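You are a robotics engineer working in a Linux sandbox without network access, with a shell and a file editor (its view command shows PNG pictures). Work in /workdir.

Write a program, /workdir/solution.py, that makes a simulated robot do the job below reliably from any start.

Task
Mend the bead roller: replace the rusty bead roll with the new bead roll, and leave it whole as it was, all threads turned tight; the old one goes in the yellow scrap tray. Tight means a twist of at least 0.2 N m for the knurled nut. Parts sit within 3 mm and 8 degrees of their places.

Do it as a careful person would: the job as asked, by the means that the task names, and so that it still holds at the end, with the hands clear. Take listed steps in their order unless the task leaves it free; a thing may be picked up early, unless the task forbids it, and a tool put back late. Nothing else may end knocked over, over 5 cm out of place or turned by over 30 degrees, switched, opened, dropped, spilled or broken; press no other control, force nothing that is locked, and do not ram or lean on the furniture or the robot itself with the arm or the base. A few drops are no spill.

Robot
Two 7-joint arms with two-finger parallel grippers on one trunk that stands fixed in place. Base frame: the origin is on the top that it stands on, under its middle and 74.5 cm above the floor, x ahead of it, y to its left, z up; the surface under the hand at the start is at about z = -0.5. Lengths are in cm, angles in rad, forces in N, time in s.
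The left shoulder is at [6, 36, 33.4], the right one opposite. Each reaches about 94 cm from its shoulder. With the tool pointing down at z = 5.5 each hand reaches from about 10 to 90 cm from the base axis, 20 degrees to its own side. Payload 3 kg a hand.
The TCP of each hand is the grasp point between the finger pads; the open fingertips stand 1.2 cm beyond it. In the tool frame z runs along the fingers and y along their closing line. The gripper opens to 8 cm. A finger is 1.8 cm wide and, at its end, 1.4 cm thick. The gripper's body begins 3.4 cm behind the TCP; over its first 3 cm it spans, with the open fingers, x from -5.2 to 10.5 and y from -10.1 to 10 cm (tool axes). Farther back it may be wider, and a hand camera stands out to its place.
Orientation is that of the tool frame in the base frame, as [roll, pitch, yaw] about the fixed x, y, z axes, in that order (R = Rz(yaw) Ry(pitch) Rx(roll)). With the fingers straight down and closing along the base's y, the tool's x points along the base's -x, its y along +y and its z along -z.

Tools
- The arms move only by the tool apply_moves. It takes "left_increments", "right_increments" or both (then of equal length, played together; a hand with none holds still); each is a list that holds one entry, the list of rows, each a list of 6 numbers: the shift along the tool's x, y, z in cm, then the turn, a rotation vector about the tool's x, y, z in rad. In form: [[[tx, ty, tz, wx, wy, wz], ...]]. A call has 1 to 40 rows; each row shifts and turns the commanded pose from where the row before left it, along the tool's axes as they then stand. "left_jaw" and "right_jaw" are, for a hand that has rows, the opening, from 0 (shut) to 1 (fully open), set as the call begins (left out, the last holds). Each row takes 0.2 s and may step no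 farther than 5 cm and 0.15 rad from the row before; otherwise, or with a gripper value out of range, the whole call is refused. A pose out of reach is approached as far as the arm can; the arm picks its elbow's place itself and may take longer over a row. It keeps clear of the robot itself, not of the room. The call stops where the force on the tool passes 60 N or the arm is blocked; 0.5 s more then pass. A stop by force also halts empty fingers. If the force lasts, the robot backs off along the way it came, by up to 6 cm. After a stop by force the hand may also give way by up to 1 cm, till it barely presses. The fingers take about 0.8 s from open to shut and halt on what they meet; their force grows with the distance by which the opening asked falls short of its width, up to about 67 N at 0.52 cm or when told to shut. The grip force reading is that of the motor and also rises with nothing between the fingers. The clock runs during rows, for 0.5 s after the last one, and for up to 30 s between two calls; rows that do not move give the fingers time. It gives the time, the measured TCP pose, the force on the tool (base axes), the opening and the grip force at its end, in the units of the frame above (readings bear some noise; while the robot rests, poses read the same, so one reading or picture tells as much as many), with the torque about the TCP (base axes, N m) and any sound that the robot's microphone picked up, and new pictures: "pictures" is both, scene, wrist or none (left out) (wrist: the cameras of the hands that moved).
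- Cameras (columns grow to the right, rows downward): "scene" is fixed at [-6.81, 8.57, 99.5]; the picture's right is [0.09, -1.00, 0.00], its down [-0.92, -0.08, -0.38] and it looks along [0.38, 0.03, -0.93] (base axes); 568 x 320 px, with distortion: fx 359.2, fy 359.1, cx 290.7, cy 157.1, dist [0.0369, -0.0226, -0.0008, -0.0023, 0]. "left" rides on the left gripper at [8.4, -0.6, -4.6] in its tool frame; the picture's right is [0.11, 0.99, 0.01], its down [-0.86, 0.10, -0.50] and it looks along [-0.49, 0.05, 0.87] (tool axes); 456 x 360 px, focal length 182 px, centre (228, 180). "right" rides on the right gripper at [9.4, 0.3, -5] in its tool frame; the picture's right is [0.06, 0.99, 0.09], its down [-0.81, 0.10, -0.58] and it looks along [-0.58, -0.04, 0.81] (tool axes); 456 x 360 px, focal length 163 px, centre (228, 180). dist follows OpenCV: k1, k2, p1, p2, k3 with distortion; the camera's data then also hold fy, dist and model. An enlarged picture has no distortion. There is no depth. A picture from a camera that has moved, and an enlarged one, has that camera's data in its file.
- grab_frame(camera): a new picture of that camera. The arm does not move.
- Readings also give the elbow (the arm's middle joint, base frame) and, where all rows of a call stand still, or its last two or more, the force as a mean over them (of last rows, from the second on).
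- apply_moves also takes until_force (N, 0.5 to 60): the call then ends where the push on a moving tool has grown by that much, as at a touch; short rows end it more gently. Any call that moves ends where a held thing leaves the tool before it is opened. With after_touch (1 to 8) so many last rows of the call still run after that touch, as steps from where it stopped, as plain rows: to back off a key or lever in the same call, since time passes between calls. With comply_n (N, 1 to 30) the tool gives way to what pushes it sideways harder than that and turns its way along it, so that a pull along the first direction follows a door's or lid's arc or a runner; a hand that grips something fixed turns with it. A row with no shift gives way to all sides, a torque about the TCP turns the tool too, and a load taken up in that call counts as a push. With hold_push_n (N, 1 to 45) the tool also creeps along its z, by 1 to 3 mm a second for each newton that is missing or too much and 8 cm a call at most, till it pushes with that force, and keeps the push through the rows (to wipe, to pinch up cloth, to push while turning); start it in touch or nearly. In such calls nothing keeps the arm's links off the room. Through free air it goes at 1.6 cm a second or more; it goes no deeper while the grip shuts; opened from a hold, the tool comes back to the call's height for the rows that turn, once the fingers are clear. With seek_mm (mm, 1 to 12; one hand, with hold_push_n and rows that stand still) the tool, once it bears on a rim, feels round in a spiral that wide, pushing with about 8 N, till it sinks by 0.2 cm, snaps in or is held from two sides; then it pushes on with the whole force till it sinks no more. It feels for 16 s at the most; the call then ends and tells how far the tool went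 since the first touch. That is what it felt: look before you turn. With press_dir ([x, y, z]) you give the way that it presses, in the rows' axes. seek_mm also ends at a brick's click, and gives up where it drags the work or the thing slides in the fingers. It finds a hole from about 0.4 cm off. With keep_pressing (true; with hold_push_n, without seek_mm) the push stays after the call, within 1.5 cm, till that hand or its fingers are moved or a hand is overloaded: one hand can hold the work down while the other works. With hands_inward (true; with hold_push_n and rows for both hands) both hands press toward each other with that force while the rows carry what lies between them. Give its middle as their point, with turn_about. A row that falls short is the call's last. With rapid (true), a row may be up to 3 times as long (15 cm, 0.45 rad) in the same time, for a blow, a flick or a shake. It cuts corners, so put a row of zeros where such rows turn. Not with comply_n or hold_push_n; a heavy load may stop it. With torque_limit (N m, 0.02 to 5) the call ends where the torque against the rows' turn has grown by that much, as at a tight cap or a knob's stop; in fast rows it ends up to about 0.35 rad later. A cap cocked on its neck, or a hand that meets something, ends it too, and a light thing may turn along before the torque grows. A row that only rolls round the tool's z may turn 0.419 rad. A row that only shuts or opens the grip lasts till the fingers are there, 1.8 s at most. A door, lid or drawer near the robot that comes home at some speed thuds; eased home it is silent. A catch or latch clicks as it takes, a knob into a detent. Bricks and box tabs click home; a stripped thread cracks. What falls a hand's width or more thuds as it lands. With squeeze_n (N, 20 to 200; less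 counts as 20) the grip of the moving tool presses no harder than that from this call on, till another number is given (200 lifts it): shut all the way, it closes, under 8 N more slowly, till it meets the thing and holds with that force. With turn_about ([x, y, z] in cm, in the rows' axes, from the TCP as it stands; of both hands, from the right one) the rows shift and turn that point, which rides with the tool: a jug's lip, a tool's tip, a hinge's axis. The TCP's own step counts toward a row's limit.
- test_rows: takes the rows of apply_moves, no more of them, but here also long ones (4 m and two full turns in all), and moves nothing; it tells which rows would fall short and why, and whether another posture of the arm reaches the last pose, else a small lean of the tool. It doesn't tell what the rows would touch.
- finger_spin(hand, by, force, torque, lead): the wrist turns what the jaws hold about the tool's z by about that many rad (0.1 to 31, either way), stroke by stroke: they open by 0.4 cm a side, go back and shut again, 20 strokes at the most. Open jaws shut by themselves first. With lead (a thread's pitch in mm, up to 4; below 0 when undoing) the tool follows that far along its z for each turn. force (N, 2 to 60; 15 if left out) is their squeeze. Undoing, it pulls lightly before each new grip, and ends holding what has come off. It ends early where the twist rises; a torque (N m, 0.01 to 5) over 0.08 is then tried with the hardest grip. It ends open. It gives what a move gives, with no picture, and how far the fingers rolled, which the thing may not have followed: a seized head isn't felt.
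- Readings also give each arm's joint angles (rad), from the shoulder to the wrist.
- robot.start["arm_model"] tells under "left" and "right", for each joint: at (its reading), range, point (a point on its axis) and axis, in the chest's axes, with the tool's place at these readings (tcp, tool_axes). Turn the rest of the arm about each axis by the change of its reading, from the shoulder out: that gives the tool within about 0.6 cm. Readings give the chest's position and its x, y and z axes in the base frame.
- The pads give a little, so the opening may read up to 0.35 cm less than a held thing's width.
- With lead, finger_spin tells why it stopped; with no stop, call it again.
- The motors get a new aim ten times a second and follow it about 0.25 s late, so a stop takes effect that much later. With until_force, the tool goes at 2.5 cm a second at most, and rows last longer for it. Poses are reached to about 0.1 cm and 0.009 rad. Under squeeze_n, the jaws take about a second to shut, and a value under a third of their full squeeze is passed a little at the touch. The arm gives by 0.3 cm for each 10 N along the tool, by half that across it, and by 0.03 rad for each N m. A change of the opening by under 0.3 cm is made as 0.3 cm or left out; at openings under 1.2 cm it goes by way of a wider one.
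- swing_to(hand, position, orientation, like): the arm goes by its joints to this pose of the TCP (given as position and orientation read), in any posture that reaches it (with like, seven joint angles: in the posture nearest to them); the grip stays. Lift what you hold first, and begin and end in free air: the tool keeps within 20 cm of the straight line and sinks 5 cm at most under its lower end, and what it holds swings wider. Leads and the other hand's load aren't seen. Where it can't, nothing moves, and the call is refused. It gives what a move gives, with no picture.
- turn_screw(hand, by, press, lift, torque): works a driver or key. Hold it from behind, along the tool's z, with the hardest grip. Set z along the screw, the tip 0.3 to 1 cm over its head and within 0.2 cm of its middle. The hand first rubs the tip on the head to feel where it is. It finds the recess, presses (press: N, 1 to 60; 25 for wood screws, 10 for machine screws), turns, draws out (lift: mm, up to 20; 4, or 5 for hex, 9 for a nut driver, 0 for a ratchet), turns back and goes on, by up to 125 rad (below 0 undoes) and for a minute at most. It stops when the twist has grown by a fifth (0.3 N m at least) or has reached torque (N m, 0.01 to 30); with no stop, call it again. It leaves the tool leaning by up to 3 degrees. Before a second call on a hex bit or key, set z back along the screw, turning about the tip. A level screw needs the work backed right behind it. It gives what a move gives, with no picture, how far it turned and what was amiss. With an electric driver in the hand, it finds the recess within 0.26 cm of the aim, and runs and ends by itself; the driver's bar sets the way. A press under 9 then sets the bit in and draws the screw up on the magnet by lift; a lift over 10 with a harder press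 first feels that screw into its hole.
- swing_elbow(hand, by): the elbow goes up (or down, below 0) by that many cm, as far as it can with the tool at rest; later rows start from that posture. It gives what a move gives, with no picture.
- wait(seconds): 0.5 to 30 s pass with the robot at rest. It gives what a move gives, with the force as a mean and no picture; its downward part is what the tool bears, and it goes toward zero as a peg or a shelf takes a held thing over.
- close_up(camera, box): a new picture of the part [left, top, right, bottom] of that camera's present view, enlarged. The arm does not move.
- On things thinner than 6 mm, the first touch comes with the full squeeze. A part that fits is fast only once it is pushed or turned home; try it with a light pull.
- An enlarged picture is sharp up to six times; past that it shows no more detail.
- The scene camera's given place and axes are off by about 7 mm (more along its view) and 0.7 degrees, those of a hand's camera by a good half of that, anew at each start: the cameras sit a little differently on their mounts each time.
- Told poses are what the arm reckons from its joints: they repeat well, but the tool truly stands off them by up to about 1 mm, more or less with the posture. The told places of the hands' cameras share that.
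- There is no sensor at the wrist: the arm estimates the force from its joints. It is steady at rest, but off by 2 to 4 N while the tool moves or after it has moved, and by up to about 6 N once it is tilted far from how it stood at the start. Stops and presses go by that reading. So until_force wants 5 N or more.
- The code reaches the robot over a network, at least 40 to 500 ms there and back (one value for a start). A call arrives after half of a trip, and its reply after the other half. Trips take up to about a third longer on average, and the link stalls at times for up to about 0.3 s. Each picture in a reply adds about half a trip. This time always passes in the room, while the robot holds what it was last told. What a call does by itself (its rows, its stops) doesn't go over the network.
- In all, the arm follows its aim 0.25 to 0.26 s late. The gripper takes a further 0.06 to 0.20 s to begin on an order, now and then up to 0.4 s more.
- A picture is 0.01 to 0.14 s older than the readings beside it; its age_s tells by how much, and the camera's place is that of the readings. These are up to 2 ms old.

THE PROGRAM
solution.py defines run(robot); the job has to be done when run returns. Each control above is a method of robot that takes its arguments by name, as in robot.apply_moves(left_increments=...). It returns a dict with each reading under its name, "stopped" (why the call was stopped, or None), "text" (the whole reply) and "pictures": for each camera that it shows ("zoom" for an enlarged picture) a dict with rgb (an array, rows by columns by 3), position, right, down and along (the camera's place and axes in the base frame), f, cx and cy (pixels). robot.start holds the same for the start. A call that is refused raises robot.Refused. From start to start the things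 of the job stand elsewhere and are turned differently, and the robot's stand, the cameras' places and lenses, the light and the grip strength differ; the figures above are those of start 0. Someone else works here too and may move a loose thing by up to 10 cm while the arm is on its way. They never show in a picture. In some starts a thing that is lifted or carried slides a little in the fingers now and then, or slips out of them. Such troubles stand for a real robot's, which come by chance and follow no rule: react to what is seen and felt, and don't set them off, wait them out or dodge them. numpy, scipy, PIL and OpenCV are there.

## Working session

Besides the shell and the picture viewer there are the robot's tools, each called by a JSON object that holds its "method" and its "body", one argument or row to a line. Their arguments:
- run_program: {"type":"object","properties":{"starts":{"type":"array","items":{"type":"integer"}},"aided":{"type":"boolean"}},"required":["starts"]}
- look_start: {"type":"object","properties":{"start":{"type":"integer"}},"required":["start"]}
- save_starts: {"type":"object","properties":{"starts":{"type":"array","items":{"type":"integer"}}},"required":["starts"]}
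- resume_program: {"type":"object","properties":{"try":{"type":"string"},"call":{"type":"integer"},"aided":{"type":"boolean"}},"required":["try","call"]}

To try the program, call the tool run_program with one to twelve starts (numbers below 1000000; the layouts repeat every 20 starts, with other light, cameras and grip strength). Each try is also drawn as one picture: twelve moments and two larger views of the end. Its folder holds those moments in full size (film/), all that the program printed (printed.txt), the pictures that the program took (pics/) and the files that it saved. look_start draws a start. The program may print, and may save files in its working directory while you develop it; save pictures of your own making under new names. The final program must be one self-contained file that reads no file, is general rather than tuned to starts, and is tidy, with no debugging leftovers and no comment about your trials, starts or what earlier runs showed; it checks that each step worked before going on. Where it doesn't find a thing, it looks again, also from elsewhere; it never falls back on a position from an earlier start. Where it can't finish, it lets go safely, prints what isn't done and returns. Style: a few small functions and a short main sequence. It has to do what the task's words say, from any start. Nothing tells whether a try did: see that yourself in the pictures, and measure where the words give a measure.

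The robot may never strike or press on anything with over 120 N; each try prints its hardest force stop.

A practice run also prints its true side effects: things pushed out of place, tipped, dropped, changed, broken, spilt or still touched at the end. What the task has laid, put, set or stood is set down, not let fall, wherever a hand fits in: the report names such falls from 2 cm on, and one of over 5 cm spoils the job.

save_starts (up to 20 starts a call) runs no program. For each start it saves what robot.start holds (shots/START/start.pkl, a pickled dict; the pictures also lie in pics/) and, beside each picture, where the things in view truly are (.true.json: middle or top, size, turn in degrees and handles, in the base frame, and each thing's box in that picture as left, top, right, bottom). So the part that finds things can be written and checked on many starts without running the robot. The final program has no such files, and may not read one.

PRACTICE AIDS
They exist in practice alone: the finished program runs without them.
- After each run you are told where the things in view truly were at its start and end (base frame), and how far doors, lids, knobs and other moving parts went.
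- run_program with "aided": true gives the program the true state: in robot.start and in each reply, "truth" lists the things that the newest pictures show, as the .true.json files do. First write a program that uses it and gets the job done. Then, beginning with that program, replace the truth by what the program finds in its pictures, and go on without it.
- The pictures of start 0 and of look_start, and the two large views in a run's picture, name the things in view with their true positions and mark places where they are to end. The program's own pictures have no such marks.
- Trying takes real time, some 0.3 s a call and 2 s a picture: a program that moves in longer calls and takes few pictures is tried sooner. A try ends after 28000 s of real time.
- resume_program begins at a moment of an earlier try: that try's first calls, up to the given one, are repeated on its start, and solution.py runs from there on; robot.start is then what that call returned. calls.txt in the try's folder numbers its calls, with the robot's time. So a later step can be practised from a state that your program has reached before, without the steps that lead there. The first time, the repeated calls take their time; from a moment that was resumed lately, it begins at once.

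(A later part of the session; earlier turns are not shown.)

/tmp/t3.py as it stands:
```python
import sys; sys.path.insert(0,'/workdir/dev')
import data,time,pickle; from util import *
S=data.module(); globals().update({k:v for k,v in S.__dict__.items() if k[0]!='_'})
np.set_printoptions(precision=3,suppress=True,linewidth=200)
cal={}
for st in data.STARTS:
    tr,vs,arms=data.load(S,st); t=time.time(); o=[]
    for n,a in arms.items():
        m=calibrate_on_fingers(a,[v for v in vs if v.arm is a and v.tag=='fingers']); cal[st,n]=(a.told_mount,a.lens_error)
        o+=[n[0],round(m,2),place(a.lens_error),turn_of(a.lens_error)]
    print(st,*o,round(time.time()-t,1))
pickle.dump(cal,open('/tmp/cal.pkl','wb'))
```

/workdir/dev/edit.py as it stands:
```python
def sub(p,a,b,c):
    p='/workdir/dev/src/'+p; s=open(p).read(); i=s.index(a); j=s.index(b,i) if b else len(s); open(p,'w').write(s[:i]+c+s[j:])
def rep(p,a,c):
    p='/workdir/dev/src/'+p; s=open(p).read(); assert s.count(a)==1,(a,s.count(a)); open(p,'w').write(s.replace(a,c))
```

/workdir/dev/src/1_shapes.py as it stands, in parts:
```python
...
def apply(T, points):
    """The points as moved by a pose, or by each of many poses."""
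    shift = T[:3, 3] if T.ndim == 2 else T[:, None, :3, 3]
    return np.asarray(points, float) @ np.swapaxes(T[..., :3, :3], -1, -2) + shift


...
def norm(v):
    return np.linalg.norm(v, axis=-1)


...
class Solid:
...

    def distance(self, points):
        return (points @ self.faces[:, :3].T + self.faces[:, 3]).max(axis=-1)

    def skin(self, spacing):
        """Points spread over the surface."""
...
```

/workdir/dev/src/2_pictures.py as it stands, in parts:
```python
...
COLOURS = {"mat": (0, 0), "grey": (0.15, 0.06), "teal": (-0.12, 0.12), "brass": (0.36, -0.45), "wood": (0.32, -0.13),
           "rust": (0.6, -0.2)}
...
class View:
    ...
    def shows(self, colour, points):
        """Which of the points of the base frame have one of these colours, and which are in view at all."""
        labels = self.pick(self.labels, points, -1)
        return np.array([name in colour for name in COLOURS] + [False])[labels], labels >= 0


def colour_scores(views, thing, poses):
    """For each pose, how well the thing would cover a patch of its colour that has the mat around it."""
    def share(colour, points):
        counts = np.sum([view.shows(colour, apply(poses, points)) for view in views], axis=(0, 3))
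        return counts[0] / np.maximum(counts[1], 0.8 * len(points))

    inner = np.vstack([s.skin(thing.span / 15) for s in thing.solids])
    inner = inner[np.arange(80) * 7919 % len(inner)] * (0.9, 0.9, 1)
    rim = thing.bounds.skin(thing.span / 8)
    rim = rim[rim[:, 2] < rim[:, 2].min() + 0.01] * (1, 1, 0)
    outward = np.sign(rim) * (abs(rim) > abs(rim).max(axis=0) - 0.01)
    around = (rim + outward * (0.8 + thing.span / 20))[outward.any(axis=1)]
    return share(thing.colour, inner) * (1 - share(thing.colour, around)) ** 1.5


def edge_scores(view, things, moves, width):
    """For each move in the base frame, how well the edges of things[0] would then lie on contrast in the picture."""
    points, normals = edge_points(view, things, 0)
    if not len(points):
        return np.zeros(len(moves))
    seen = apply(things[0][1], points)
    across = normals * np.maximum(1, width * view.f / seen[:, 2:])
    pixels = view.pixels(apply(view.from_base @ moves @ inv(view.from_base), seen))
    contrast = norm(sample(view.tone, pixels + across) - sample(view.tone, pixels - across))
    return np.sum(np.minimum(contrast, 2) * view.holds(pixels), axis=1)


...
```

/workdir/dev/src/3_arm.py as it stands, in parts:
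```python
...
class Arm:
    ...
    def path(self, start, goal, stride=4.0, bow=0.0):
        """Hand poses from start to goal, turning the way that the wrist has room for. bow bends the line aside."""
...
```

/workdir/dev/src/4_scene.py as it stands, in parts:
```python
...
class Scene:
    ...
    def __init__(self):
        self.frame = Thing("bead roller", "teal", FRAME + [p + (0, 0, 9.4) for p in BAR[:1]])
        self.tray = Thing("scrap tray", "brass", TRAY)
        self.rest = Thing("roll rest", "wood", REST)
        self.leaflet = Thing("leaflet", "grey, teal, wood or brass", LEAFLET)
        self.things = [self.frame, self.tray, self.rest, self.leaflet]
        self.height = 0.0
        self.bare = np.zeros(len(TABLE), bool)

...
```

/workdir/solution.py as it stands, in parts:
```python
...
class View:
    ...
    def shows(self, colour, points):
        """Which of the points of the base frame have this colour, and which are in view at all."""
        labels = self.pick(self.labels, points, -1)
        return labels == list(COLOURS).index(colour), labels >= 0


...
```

```bash
cd /workdir && python3 - <<'E'
import sys; sys.path.insert(0,'dev')
from edit import *
rep('2_pictures.py','''have one of these colours''','have this colour')
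rep('2_pictures.py','np.array([name in colour for name in COLOURS] + [False])[labels]','labels == list(COLOURS).index(colour)')
rep('4_scene.py','"leaflet", "grey, teal, wood or brass"','"leaflet", "grey"')
sub('2_pictures.py','def colour_scores','def edge_scores','''def colour_scores(views, thing, poses):
    """For each pose, how well the thing would cover a patch of its colour that ends at its foot."""
    inner = np.vstack([s.skin(thing.span / 15) for s in thing.solids])
    inner = apply(poses, inner[np.arange(80) * 7919 % len(inner)] * (0.9, 0.9, 1))
    coloured, in_view = np.sum([view.shows(thing.colour, inner) for view in views], axis=(0, 3))
    around = apply(poses, thing.foot(0.8 + thing.span / 30))
    grounds = {"mat", "wood", "brass", "teal"} - {thing.colour}
    ground = np.any([view.shows(colour, around)[0] for view in views for colour in grounds], axis=0)
    return coloured / np.maximum(in_view, 60) * ground.mean(axis=1) ** 2


''')
rep('1_shapes.py','''    def distance(self, points):
        """How near''','''    def foot(self, margin):
        """Points round the thing, level with its underside."""
        x, y, z = self.corners[0] - (margin, margin, 0)
        corners = np.array([(x, y, z), (-x, y, z), (-x, -y, z), (x, -y, z), (x, y, z)])
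        along = np.cumsum(np.append(0, norm(np.diff(corners, axis=0))))
        return np.column_stack([np.interp(np.linspace(0, along[-1], 40), along, c) for c in corners.T])

    def distance(self, points):
        """How near''')
E
python3 /tmp/t4.py
```

```text
1 | frame 1.1/0 0.0/0 0.85 | leaflet 1.4/1 2.1/0 0.49 | tray 0.4/2 0.1/0 0.93 | rest 1.1/12 0.1/0 0.93 | roll 0.4/4 0.2/0 0.67 5.4
2 | frame 1.3/8 0.1/0 0.84 | leaflet 0.6/4 0.3/0 0.67 | tray 0.9/3 0.0/0 0.96 | rest 0.8/9 0.1/0 0.91 | roll 0.6/4 0.1/0 0.40 5.6
3 | frame 1.7/6 0.2/0 0.91 | leaflet 7.9/1 4.2/0 0.62 | tray 1.3/2 0.2/0 0.79 | rest 0.3/2 0.2/0 0.91 | roll 0.5/8 0.2/0 0.53 4.6
6 | frame 0.6/8 0.1/0 0.81 | leaflet 6.6/22 1.6/5 0.31 | tray 0.5/2 0.2/0 0.90 | rest 1.3/10 0.1/0 0.88 | roll 0.2/0 0.2/1 0.70 5.7
7 | frame 1.9/3 0.2/0 0.71 | leaflet 1.1/12 0.2/0 0.72 | tray 0.4/1 0.2/0 0.84 | rest 1.3/0 0.2/0 0.95 | roll 0.4/1 0.4/1 0.47 4.9
9 | frame 0.8/4 0.1/0 0.86 | leaflet 5.2/0 0.2/0 0.85 | tray 0.8/0 0.4/0 0.65 | rest 0.6/3 0.1/0 0.93 | roll 1.1/3 0.3/0 0.57 5.5
10 | frame 0.6/6 0.2/0 0.92 | leaflet 7.3/36 6.3/28 0.42 | tray 0.8/9 0.4/0 0.97 | rest 0.1/4 0.1/0 0.92 | roll 0.4/10 0.6/6 0.69 4.6
11 | frame 3.0/11 0.2/5 0.45 | leaflet 6.4/21 1.6/2 0.38 | tray 1.4/11 0.3/0 0.86 | rest 1.1/2 0.2/0 0.89 | roll 0.3/1 0.2/1 0.60 5.4
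15 | frame 0.9/0 0.1/0 0.84 | leaflet 4.5/17 0.0/0 0.51 | tray 0.8/4 0.3/0 0.90 | rest 1.3/0 0.1/0 0.85 | roll 0.2/4 0.2/0 0.41 5.5
16 | frame 0.6/4 0.1/0 0.69 | leaflet 2.8/10 0.0/0 0.68 | tray 1.0/8 0.2/0 0.89 | rest 1.3/0 0.1/0 0.96 | roll 0.4/0 0.1/1 0.57 5.4
17 | frame 1.4/1 0.2/0 0.87 | leaflet 11.4/29 15.5/14 0.42 | tray 1.0/0 0.2/0 0.90 | rest 0.9/3 0.1/0 0.86 | roll 0.9/4 0.2/1 0.50 5.3
18 | frame 0.5/0 0.2/0 0.79 | leaflet 12.4/71 12.2/57 0.30 | tray 0.8/4 0.2/0 0.71 | rest 0.3/7 0.1/0 0.88 | roll 0.7/6 0.1/0 0.68 5.4
```

```bash
cd /workdir && ls -la . dev dev/src runs | head -120 && cat dev/src/1_shapes.py
```

```text
.:
total 60
drwxr-xr-x  7 agent agent  4096 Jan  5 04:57 .
drwxr-xr-x 22 root  root   4096 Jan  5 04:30 ..
drwxr-xr-x  3 agent agent  4096 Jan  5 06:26 dev
drwxr-xr-x  2 agent agent  4096 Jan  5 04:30 pics
drwxr-xr-x 26 agent agent  4096 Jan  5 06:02 runs
drwxr-xr-x 27 agent agent  4096 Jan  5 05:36 shots
-rw-r--r--  1 agent agent 24722 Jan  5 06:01 solution.py
drwxr-xr-x  3 agent agent  4096 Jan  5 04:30 start0

dev:
total 60
drwxr-xr-x 3 agent agent 4096 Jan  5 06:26 .
drwxr-xr-x 7 agent agent 4096 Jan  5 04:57 ..
-rw-r--r-- 1 agent agent 3020 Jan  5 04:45 base.py
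-rw-r--r-- 1 agent agent 1840 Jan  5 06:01 collect.py
-rw-r--r-- 1 agent agent  768 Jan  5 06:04 data.py
-rw-r--r-- 1 agent agent  279 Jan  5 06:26 edit.py
-rw-r--r-- 1 agent agent 2027 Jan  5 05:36 geom.py
-rw-r--r-- 1 agent agent  554 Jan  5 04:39 mont.py
drwxr-xr-x 2 agent agent 4096 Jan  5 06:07 src
-rw-r--r-- 1 agent agent  268 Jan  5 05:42 truths.py
-rw-r--r-- 1 agent agent 1164 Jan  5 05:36 util.py
-rw-r--r-- 1 agent agent 3381 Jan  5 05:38 v_arm0.py
-rw-r--r-- 1 agent agent 8315 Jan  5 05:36 v_core.py

dev/src:
total 44
drwxr-xr-x 2 agent agent  4096 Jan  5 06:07 .
drwxr-xr-x 3 agent agent  4096 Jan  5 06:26 ..
-rw-r--r-- 1 agent agent 10753 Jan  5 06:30 1_shapes.py
-rw-r--r-- 1 agent agent  9105 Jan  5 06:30 2_pictures.py
-rw-r--r-- 1 agent agent  4081 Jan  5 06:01 3_arm.py
-rw-r--r-- 1 agent agent  7660 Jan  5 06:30 4_scene.py

runs:
total 104
drwxr-xr-x 26 agent agent 4096 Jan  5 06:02 .
drwxr-xr-x  7 agent agent 4096 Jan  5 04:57 ..
drwxr-xr-x  4 agent agent 4096 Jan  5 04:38 002_start0
drwxr-xr-x  4 agent agent 4096 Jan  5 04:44 003_start0
drwxr-xr-x  4 agent agent 4096 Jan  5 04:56 004_start0
drwxr-xr-x  4 agent agent 4096 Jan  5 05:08 005_start0
drwxr-xr-x  4 agent agent 4096 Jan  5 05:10 006_start0
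drwxr-xr-x  4 agent agent 4096 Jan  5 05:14 007_start0
drwxr-xr-x  4 agent agent 4096 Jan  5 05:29 008_start0
drwxr-xr-x  4 agent agent 4096 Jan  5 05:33 009_start0
drwxr-xr-x  4 agent agent 4096 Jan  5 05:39 011_start0
drwxr-xr-x  4 agent agent 4096 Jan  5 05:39 011_start2
drwxr-xr-x  4 agent agent 4096 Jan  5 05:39 011_start3
drwxr-xr-x  4 agent agent 4096 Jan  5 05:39 011_start5
drwxr-xr-x  4 agent agent 4096 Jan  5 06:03 012_start1
drwxr-xr-x  4 agent agent 4096 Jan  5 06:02 012_start10
drwxr-xr-x  4 agent agent 4096 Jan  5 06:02 012_start11
drwxr-xr-x  4 agent agent 4096 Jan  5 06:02 012_start15
drwxr-xr-x  4 agent agent 4096 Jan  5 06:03 012_start16
drwxr-xr-x  4 agent agent 4096 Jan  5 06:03 012_start17
drwxr-xr-x  4 agent agent 4096 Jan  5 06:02 012_start18
drwxr-xr-x  4 agent agent 4096 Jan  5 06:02 012_start2
drwxr-xr-x  4 agent agent 4096 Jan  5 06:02 012_start3
drwxr-xr-x  4 agent agent 4096 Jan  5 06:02 012_start6
drwxr-xr-x  4 agent agent 4096 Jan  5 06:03 012_start7
drwxr-xr-x  4 agent agent 4096 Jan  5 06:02 012_start9
"""Mend the bead roller: take it apart, scrap the rusty roll, fit the new one and put it together again.

Every thing has a shape of convex pieces. It is found by its colour and measured by laying the edges of that shape
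on the pictures of the hand cameras. Lengths are in cm, angles in rad.
"""
import itertools
from functools import cached_property

import cv2
import numpy as np
from scipy.spatial import ConvexHull, cKDTree
from scipy.spatial.transform import Rotation


class Trouble(Exception):
    """A step has not worked."""


# ---------------------------------------------------------------- poses

def pose(at=(0, 0, 0), turn=(0, 0, 0)):
    """A 4x4 pose from a place and a rotation vector or matrix."""
    T = np.eye(4)
    T[:3, :3] = turn if np.ndim(turn) == 2 else cv2.Rodrigues(np.array(turn, float))[0]
    T[:3, 3] = at
    return T


def level(at, yaw):
    return pose(at, (0, 0, yaw))


def pointing(at, yaw, pitch=0.0):
    """A hand pose with the fingers down. The camera is on the side that yaw points to; pitch raises that side."""
    return level(at, yaw) @ pose(turn=(np.pi, 0, 0)) @ pose(turn=(0, pitch, 0))


def raised(T, by):
    return pose((0, 0, by)) @ T


def drawn_back(hand, by):
    return hand @ pose((0, 0, -by))


def inv(T):
    return np.linalg.inv(T)


def apply(T, points):
    """The points as moved by a pose, or by each of many poses."""
    shift = T[:3, 3] if T.ndim == 2 else T[:, None, :3, 3]
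    return np.asarray(points, float) @ np.swapaxes(T[..., :3, :3], -1, -2) + shift


def place(T):
    return T[..., :3, 3]


def heading(T):
    return np.arctan2(T[1, 0], T[0, 0])


def tilt(T):
    return np.arccos(min(abs(T[2, 2]), 1))


def turn_of(T):
    return Rotation.from_matrix(T[:3, :3]).as_rotvec()


def norm(v):
    return np.linalg.norm(v, axis=-1)


def unit(v):
    return v / (norm(v)[..., None] + 1e-12)


def wrap(angle):
    return (angle + np.pi) % (2 * np.pi) - np.pi


# ---------------------------------------------------------------- shapes

class Solid:
    """A convex piece of a thing: its faces, and its edges with the two faces that meet there."""

    def __init__(self, points):
        self.points = np.array(points, float)
        hull = ConvexHull(self.points)
        faces = hull.equations
        self.faces = np.unique(faces.round(4), axis=0)
        i, k = np.nonzero(hull.neighbors > np.arange(len(faces))[:, None])
        j = hull.neighbors[i, k]
        bend = np.sum(faces[i, :3] * faces[j, :3], axis=1)
        i, j, k, bend = (a[bend < 0.99999] for a in (i, j, k, bend))
        self.starts = self.points[hull.simplices[i, k - 1]]
        self.spans = self.points[hull.simplices[i, k - 2]] - self.starts
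        self.sides, self.sharp = np.stack([faces[i], faces[j]]), bend < 0.75

    def outline(self, eye, spacing):
        """Points and directions along the edges that show from the eye."""
        front = (self.sides @ np.append(eye, 1) > 0).sum(axis=0)
        shown = (front == 1) | ((front == 2) & self.sharp)
        starts, spans = self.starts[shown], self.spans[shown]
        ends = np.cumsum(np.append(0, norm(spans)))
        along = np.arange(spacing / 2, ends[-1], spacing)
        n = np.searchsorted(ends, along) - 1
        return starts[n] + unit(spans[n]) * (along - ends[n])[:, None], unit(spans[n])

    def hides(self, eye, points, margin=0.01):
        height = self.faces[:, :3] @ eye + self.faces[:, 3] - margin
        rate = (points - eye) @ self.faces[:, :3].T + 1e-12
        t = -height / rate
        return np.where(rate < 0, t, 0).max(axis=1).clip(0) < np.where(rate > 0, t, 1).min(axis=1).clip(None, 1)

    def distance(self, points):
        return (points @ self.faces[:, :3].T + self.faces[:, 3]).max(axis=-1)

    def skin(self, spacing):
        """Points spread over the surface."""
        low, high = self.points.min(axis=0), self.points.max(axis=0)
        grid = box(*[np.linspace(a, b, int((b - a) / spacing) + 2) for a, b in zip(low, high)])
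        heights = grid @ self.faces[:, :3].T + self.faces[:, 3]
        depth = heights.max(axis=1)
        return (grid - depth[:, None] * self.faces[heights.argmax(axis=1), :3])[abs(depth) < spacing / 2]


def box(x, y, z):
    """All points with these coordinates; a single number stands for minus and plus that much."""
    return np.array(list(itertools.product(*[(-a, a) if np.isscalar(a) else a for a in (x, y, z)])), float)


def prism(xs, section):
    return np.array([(x, y, z) for x in xs for y, z in section], float)


def upright(profile, x=0.0, y=0.0):
    """Points of a turned piece, from (height, radius) pairs."""
    angles = np.linspace(0, 2 * np.pi, 36, endpoint=False)
    return np.array([(x + r * np.cos(a), y + r * np.sin(a), h) for h, r in profile for a in angles])


def lying(profile, z=0.0):
    return upright(profile, x=z)[:, ::-1]


def mirrored(pieces, axis=0):
    return pieces + [p * np.where(np.arange(3) == axis, -1, 1) for p in pieces]


def hole(z, radius, x=0.0, y=0.0):
    """A thin disc that stands for the rim of a hole."""
    return upright([(z - 0.1, radius), (z + 0.015, radius)], x, y)


# The proportions of the things. Their size is measured in the pictures. A first piece is what others may lie on.
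CHEEK = prism((4.3, 5.7), [(0.64, 1.2), (3, 1.2), (3, 5.7), (2.2, 8), (0.79, 8), (0.64, 7.85)])
FRAME = [box(10, 5.5, (0, 1.2))] + mirrored(mirrored([CHEEK, hole(1.2, 0.45, 8.6, 4.1)], 1) + [
    box((4.3, 5.7), 0.64, (1.2, 5.7)), lying([(0.6, 1.6), (3.5, 1.6)], 3),
    upright([(1.2, 0.8), (9.4, 0.8)], 8), upright([(9.4, 0.39), (10.85, 0.39), (11, 0.28)], 8)])
ROLL = [lying([(-3.5, 1.6), (3.5, 1.6)]), lying([(-0.45, 1.6), (-0.12, 1.85), (0.12, 1.85), (0.45, 1.6)]),
        lying([(-4.2, 0.8), (4.2, 0.8)]), lying([(-6, 0.52), (-5.9, 0.6), (5.9, 0.6), (6, 0.52)])]
KEEPER = [box(1.035, 1.36, (1.03, 2.39)), box(0.7, 0.56, (0, 1.03))] + mirrored([box((0.78, 1.035), 1.07, (0.35, 1))])
BAR = [box(9.6, 1.5, (0, 0.8))] + mirrored([hole(0.8, 0.45, 8)])
NUT = [upright([(0, 1.45), (1.4, 1.45)]), hole(1.4, 0.37)]
REST = [box(7.5, 4, (0, 1.15))] + mirrored(
    [box((4.6, 5.6), 1.55, (1.15, 2.75))] + mirrored([box((4.6, 5.6), (0.72, 1.55), (2.75, 3.55))], 1))
TRAY = ([box(9.6, 6.5, (0, 0.4))] + mirrored([box((9.2, 9.6), 6.5, (0, 3))])
        + mirrored([box(9.6, (6.1, 6.5), (0, 3))], 1))
LEAFLET = [prism((-21, 21), [(-9.65, 0), (9.65, 0), (2.7, 26.5)])]
STUD_LENGTH, PITCH = 0.8, 0.125

# The hand in tool axes. A finger's y counts from the face of its pad.
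FINGER = [Solid(p) for p in (
    box(0.868, (0, 0.935), (-0.42, 1.11)), prism((-0.84, 0.84), [(0.9, -0.42), (1.447, -0.42), (1.447, 1), (0.9, 1.11)]),
    np.vstack([box(0.84, (0.776, 1.569), [-0.42]), box(1.11, (1.934, 2.7), [-2.47])]))]
KNUCKLE = [Solid(box(1.15, (1.1, 2.75), (-3.6, -1.9)))]
PALM = [Solid(np.vstack([box(1.5, 10.1, [-3.4]), box(2.3, 10.3, (-5, -10))]))]
FITTINGS = [Solid(p) for p in (
    box((-5.2, -2.3), 1.4, (-8, -3.8)), np.vstack([box((8, 9.6), 1.5, [-3.8]), box((6.7, 10.9), 1.6, (-5, -7.5))]),
    np.vstack([box([7], 0.7, (-5.5, -7)), box([2], 0.7, (-8, -9.5))]))]
WRIST = Solid(upright([(-10, 6), (-28, 6)]))
FINGER_SKIN = np.vstack([s.skin(0.5) for s in FINGER + KNUCKLE])
HAND_SKIN = np.vstack([s.skin(0.9) for s in PALM + FITTINGS] + [WRIST.skin(3)])


class Thing:
    """A thing with its shape, and its pose on whatever carries it: the frame, a hand or the table."""

    def __init__(self, name, colour, pieces, lies=(pose(),)):
        self.name, self.colour, self.lies = name, colour, lies
        self.carrier = self.local = None
        self.reshape(pieces)

    def reshape(self, pieces):
        self.solids = [Solid(p) for p in pieces]
        points = np.vstack(pieces)
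        self.corners = box(*zip(points.min(axis=0), points.max(axis=0)))
        self.bounds, self.span = Solid(self.corners), np.ptp(points, axis=0).max()

    def stretch(self, factors):
        self.reshape([s.points * factors for s in self.solids])

    @property
    def pose(self):
        return self.carrier.pose @ self.local if self.carrier else self.local

    def put(self, T, carrier=None):
        self.carrier, self.local = carrier, inv(carrier.pose) @ T if carrier else T

    def foot(self, margin):
        """Points round the thing, level with its underside."""
        x, y, z = self.corners[0] - (margin, margin, 0)
        corners = np.array([(x, y, z), (-x, y, z), (-x, -y, z), (x, -y, z), (x, y, z)])
        along = np.cumsum(np.append(0, norm(np.diff(corners, axis=0))))
        return np.column_stack([np.interp(np.linspace(0, along[-1], 40), along, c) for c in corners.T])

    def distance(self, points):
        """How near the nearest of the points comes."""
        points = apply(inv(self.pose), points)
        rough = self.bounds.distance(points)
        near = points[rough < 2]
        return min(s.distance(near).min() for s in self.solids) if len(near) else rough.min()


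class Part(Thing):
    """A thing that has a seat on the frame.

    depth: how far it slides down into the seat. width: what the jaws span. grips: hand poses in its own axes.
    turns: the turns that leave it looking the same.
    """

    def __init__(self, name, colour, pieces, seat, depth, width, grips, turns=(pose(),), lies=(pose(),)):
        super().__init__(name, colour, pieces, lies)
        self.seat, self.depth, self.width, self.grips, self.turns = pose(seat), depth, width, grips, turns


def make_parts(size):
    """The nuts, the bar, the keepers and the rolls of a roller of this size."""
    def sized(pieces, *seat):
        return [p * size for p in pieces], np.multiply(seat, size)

    def from_above(height):
        return [pointing((0, 0, height), yaw) for yaw in (0, np.pi)]

    spins = [level((0, 0, 0), yaw) for yaw in np.arange(12) * np.pi / 6]
    rolls = [spin @ pose(turn=(a, 0, 0)) for spin in spins[::6] for a in np.arange(40) * np.pi / 20]
    on_barrel = [pointing((x * size, 0, 0), 0, pitch) @ pose((0, 0, -0.33))
                 for x in (1.65, -1.65, 2.5, -2.5) for pitch in (0, 0.15, 0.3, 0.45)]
    on_bead = [pose((0, 0, 1.85 * size))]
    nuts = [Part("knurled nut", "brass", *sized(NUT, x, 0, 10.2), STUD_LENGTH * size, 2.9 * size,
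                 from_above(1.45)[:1], spins) for x in (8, -8)]
    bar = Part("bridge bar", "teal", *sized(BAR, 0, 0, 9.4), 1.6 * size, 3 * size, from_above(1.3))
    keepers = [Part("keeper", "brass", *sized(KEEPER, x, 0, 7), size, 2.8 * size, from_above(size + 1.35))
               for x in (5, -5)]
    old, new = (Part(name, colour, *sized(ROLL, 0, 0, 6.3), 2.3 * size, 3.2 * size, on_barrel, rolls, on_bead)
                for name, colour in (("rusty roll", "rust"), ("new roll", "grey")))
    return nuts, bar, keepers, old, new
```

```bash
cd /workdir && cat dev/src/2_pictures.py dev/src/3_arm.py
```

```text
# ---------------------------------------------------------------- pictures

# Logarithms of red and of blue over green, less those of the mat in the same picture.
COLOURS = {"mat": (0, 0), "grey": (0.15, 0.06), "teal": (-0.12, 0.12), "brass": (0.36, -0.45), "wood": (0.32, -0.13),
           "rust": (0.6, -0.2)}
AHEAD, ASIDE = np.arange(4, 74), np.arange(-56, 66)
TABLE = box(AHEAD, ASIDE, [0])


def sample(image, pixels):
    return cv2.remap(image, pixels.astype(np.float32), None, cv2.INTER_LINEAR, borderMode=cv2.BORDER_REPLICATE)


def hidden(points, things, margin):
    """Which of the points lie behind one of the things; all in the camera's axes."""
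    behind = np.zeros(len(points), bool)
    for solids, T in things:
        for solid in solids:
            behind |= solid.hides(place(inv(T)), apply(inv(T), points), margin)
    return behind


def jaws(opening):
    return [level((0, 0, 0), yaw) @ pose((0, opening / 2, 0)) for yaw in (0, np.pi)]


class View:
    """A picture from a hand's camera."""

    def __init__(self, picture, arm):
        self.rgb, self.arm, self.opening = np.asarray(picture["rgb"]), arm, arm.opening
        axes = np.column_stack([picture[k] for k in ("right", "down", "along")])
        self.told = pose(picture["position"], Rotation.from_matrix(axes).as_matrix())
        self.told_mount = inv(arm.pose) @ self.told
        self.f, self.centre = picture["f"], np.array([picture["cx"], picture["cy"]]) - 0.5
        self.size = np.array(self.rgb.shape[1::-1])
        self.tone = np.sqrt(cv2.GaussianBlur(self.rgb.astype(np.float32), (0, 0), 0.7) + 4)

    @property
    def from_base(self):
        return inv(self.told @ self.arm.lens_error)

    def pixels(self, points):
        """Where points that are given in the camera's axes lie in the picture."""
        return self.centre + self.f * points[..., :2] / points[..., 2:].clip(1e-3)

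    def holds(self, pixels):
        return np.all((pixels > 3) & (pixels < self.size - 4), axis=-1)

    def own_hand(self, mount):
        """The fingers, and the rest of the hand, in the camera's axes."""
        fingers = [inv(mount) @ jaw for jaw in jaws(self.opening)]
        return [(FINGER, T) for T in fingers], [(KNUCKLE, T) for T in fingers] + [(PALM, inv(mount))]

    def pick(self, image, points, outside):
        """What an image of this view's size has at these points of the base frame."""
        pixels = self.pixels(apply(self.from_base, points))
        column, row = np.moveaxis(pixels.round().clip(0, self.size - 1).astype(int), -1, 0)
        values = image[row, column]
        values[~self.holds(pixels)] = outside
        return values

    @cached_property
    def labels(self):
        """For each pixel the number of the nearest of the COLOURS, or -1 on the robot's hand."""
        logs = np.log(cv2.medianBlur(self.rgb, 3) + 8.0)
        hues = logs[..., ::2] - logs[..., 1:2]
        table = self.pick(hues, TABLE[::3], 0)
        green = np.vstack([table[table.sum(axis=1) < -0.1], [(-0.25, -0.18)]])
        mat = green[cKDTree(green).query_ball_point(green, 0.05, return_length=True).argmax()]
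        labels = norm(hues[:, :, None] - mat - list(COLOURS.values())).argmin(axis=2).astype(np.int16)
        for solids, T in itertools.chain(*self.own_hand(self.arm.mount)):
            for solid in solids:
                points = apply(T, solid.skin(0.5))
                rim = cv2.convexHull(self.pixels(points[points[:, 2] > 0.5]).astype(np.int32))
                cv2.polylines(cv2.fillConvexPoly(labels, rim, -1), [rim], True, -1, 7)
        return labels

    def shows(self, colour, points):
        """Which of the points of the base frame have this colour, and which are in view at all."""
        labels = self.pick(self.labels, points, -1)
        return labels == list(COLOURS).index(colour), labels >= 0


def colour_scores(views, thing, poses):
    """For each pose, how well the thing would cover a patch of its colour that ends at its foot."""
    inner = np.vstack([s.skin(thing.span / 15) for s in thing.solids])
    inner = apply(poses, inner[np.arange(80) * 7919 % len(inner)] * (0.9, 0.9, 1))
    coloured, in_view = np.sum([view.shows(thing.colour, inner) for view in views], axis=(0, 3))
    around = apply(poses, thing.foot(0.8 + thing.span / 30))
    grounds = {"mat", "wood", "brass", "teal"} - {thing.colour}
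    ground = np.any([view.shows(colour, around)[0] for view in views for colour in grounds], axis=0)
    return coloured / np.maximum(in_view, 60) * ground.mean(axis=1) ** 2


def edge_scores(view, things, moves, width):
    """For each move in the base frame, how well the edges of things[0] would then lie on contrast in the picture."""
    points, normals = edge_points(view, things, 0)
    if not len(points):
        return np.zeros(len(moves))
    seen = apply(things[0][1], points)
    across = normals * np.maximum(1, width * view.f / seen[:, 2:])
    pixels = view.pixels(apply(view.from_base @ moves @ inv(view.from_base), seen))
    contrast = norm(sample(view.tone, pixels + across) - sample(view.tone, pixels - across))
    return np.sum(np.minimum(contrast, 2) * view.holds(pixels), axis=1)


def edge_points(view, things, which, step=5):
    """The visible edge points of things[which] in its own axes, and their normals in the picture.

    things: (solids, pose in the camera's axes) for everything that may be in the way.
    """
    solids, T = things[which]
    eye = place(inv(T))
    found = [s.outline(eye, step * norm(eye - s.points.mean(axis=0)) / view.f) for s in solids]
    points, ways = (np.concatenate(a) for a in zip(*found))
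    owner = np.repeat(np.arange(len(solids)), [len(p) for p, _ in found])
    seen = apply(T, points)
    keep = view.holds(view.pixels(seen))
    for n, solid in enumerate(solids):
        test = keep & (owner != n)
        keep[test] = ~solid.hides(eye, points[test])
    keep[keep] = ~hidden(seen[keep], things[:which] + things[which + 1:], -0.03)
    way = unit(view.pixels(apply(T, points[keep] + 0.01 * ways[keep])) - view.pixels(seen[keep]))
    return points[keep], way[:, ::-1] * [1, -1]


def nearest_edges(view, pixels, normals, reach):
    """For each pixel, how far along its normal the picture has an edge, and how much to trust it."""
    steps = np.arange(-np.ceil(reach) - 1.5, np.ceil(reach) + 2, 0.5)
    line = pixels[:, None] + steps[:, None] * normals[:, None]
    side = normals[:, None, ::-1] * [1, -1]
    tone = np.mean([sample(view.tone, line + a * side) for a in (-2, -1, 0, 1, 2)], axis=0)
    slope = norm(tone[:, 2:] - tone[:, :-2])
    before, here, after = slope[:, :-2], slope[:, 1:-1], slope[:, 2:]
    merit = np.sqrt(here) * ((here >= before) & (here > after)) * np.exp(-(steps[2:-2] / reach) ** 2)
    best = np.arange(len(pixels)), merit.argmax(axis=1)
    fine = (before[best] - after[best]) / np.minimum(before[best] - 2 * here[best] + after[best], -1e-6)
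    return steps[2:-2][best[1]] + fine.clip(-1, 1) / 4, (merit[best] > 0) * np.clip(here[best] / 0.25 - 0.4, 0, 1)


def support(view, things, which):
    """The share of a thing's edges that the picture bears out."""
    points, normals = edge_points(view, things, which)
    if len(points) < 12:
        return 0.0
    seen = apply(things[which][1], points)
    slack = max(1.0, 0.05 * view.f / np.median(seen[:, 2]))
    gaps, trust = nearest_edges(view, view.pixels(seen), normals, 3 * slack)
    return np.mean((abs(gaps) < slack) * np.minimum(2 * trust, 1))


def match(views, scene, leeway, reaches):
    """The changes to a scene that lay its edges on those in the pictures.

    scene(changes, view) gives the things to fit and the things that only hide them, in the camera's axes.
    leeway tells how large each change is likely to be; reaches are the search widths of the rounds.
    """
    basis = np.diag(leeway)[np.flatnonzero(leeway)]
    x = np.zeros(len(basis))
    for reach in reaches:
        found = []
        for view in views:
            fitted, hiding = scene(x @ basis, view)
            nudged = [scene(x @ basis + 1e-3 * change, view)[0] for change in basis]
            for n, (_, T) in enumerate(fitted):
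                points, normals = edge_points(view, fitted + hiding, n)
                if len(points):
                    width = max(1.5, reach * view.f / np.median(apply(T, points)[:, 2]))
                    pixels = view.pixels(apply(T, points))
                    moved = np.array([view.pixels(apply(other[n][1], points)) - pixels for other in nudged])
                    found.append((np.sum(moved * normals, axis=2).T * 1e3, np.full(len(points), width / 3),
                                  *nearest_edges(view, pixels, normals, width)))
        if not found:
            break
        slopes, spread, gaps, trust = (np.concatenate(a) for a in zip(*found))
        step = np.zeros(len(x))
        for _ in range(8):
            weighed = slopes.T * trust / (spread ** 2 + (gaps - slopes @ step) ** 2) / 4
            step = np.linalg.solve(weighed @ slopes + np.eye(len(x)), weighed @ gaps - x)
        x += step
    return x @ basis


# ---------------------------------------------------------------- arms

STILL = [0.0] * 6


class Arm:
    def __init__(self, robot, name):
        self.robot, self.name = robot, name
        self.side = 1 if name == "left" else -1
        self.shoulder = np.add(robot.start["arm_model"][name]["point"][0], robot.start["chest position"])
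        self.note(robot.start)
        self.lens = View(robot.start["pictures"][name], self)
        self.told_mount, self.lens_error = self.lens.told_mount, pose()
        self.load = None

    def note(self, reply):
        turn = Rotation.from_euler("xyz", reply[f"{self.name}_orientation"])
        self.pose = pose(reply[f"{self.name}_position"], turn.as_matrix())
        self.opening, self.force = reply[f"{self.name}_gripper_width"], np.array(reply[f"{self.name}_ft_force"])
        self.stopped = reply.get("stopped")

    @property
    def mount(self):
        return self.told_mount @ self.lens_error

    def bearing(self, hand):
        return np.arctan2(*(apply(hand, (0, 0, -21)) - self.shoulder)[1::-1])

    def twist(self, hand):
        """How far the last joint stands from the middle of its range at this pose of the hand."""
        return wrap(heading(hand) - self.bearing(hand) - np.pi + self.side * np.pi / 4)

    def strain(self, hand):
        """Zero where the arm has room to spare at this pose of the hand, and about one at the end of its range."""
        wrist = apply(hand, (0, 0, -21)) - self.shoulder
        return max(0, (33 - norm(wrist[:2])) / 3, (norm(wrist) - 72) / 6, (abs(self.twist(hand)) - 2.1) / 0.6)

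    def path(self, start, goal, stride=4.0, bow=0.0):
        """Hand poses from start to goal, turning the way that the wrist has room for. bow bends the line aside."""
        a, b = place(start), place(goal)
        swing = self.twist(goal) - self.twist(start) + self.bearing(goal) - self.bearing(start)
        lean = turn_of(inv(level(a, swing) @ start) @ goal)
        aside = bow * unit(np.cross(b - a, (0, 0, 1)))
        n = int(np.ceil(max(np.hypot(norm(b - a), np.pi * bow) / stride, (abs(swing) + norm(lean)) / 0.145, 1)))
        return [pose(a + t * (b - a) + np.sin(np.pi * t) * aside,
                     (level(a, t * swing) @ start @ pose(turn=t * lean))[:3, :3]) for t in np.arange(1, n + 1) / n]

    def play(self, rows, opening=None, **options):
        """Runs the rows, and tells whether they ran to their end."""
        if opening is not None:
            options[f"{self.name}_jaw"] = float(min(opening / 8, 1))
        for n in range(0, len(rows), 40):
            self.note(self.robot.apply_moves(**{f"{self.name}_increments": [rows[n:n + 40]]}, **options))
            if self.stopped:
                break
        if self.load and self.opening < self.load.width / 2:
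            part, self.load = self.load, None
            part.put(part.pose)
            raise Trouble(f"the {part.name} slipped out of the fingers")
        return not self.stopped

    def follow(self, poses, **options):
        steps = [inv(a) @ b for a, b in zip([self.pose] + poses, poses)]
        return self.play([[*map(float, place(s)), *map(float, turn_of(s))] for s in steps], **options)

    def move(self, goal, stride=4.0, **options):
        return self.follow(self.path(self.pose, goal, stride), **options)

    def look(self, points=None):
        """A picture, enlarged to these points if any are given."""
        if points is None:
            view = View(self.robot.grab_frame(camera=self.name)["pictures"][self.name], self)
        else:
            size = self.lens.size
            pixels = self.lens.pixels(apply(inv(self.pose @ self.mount), points)).clip(0, size)
            low, high = pixels.min(axis=0), pixels.max(axis=0)
            half = size / 2 * np.clip(max((high - low + 30) / size), 0.25, 1)
            middle = np.clip((low + high) / 2, half, size - half)
            part = [int(v) for v in (*(middle - half), *(middle + half))]
            view = View(self.robot.close_up(camera=self.name, box=part)["pictures"]["zoom"], self)
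        return view
```

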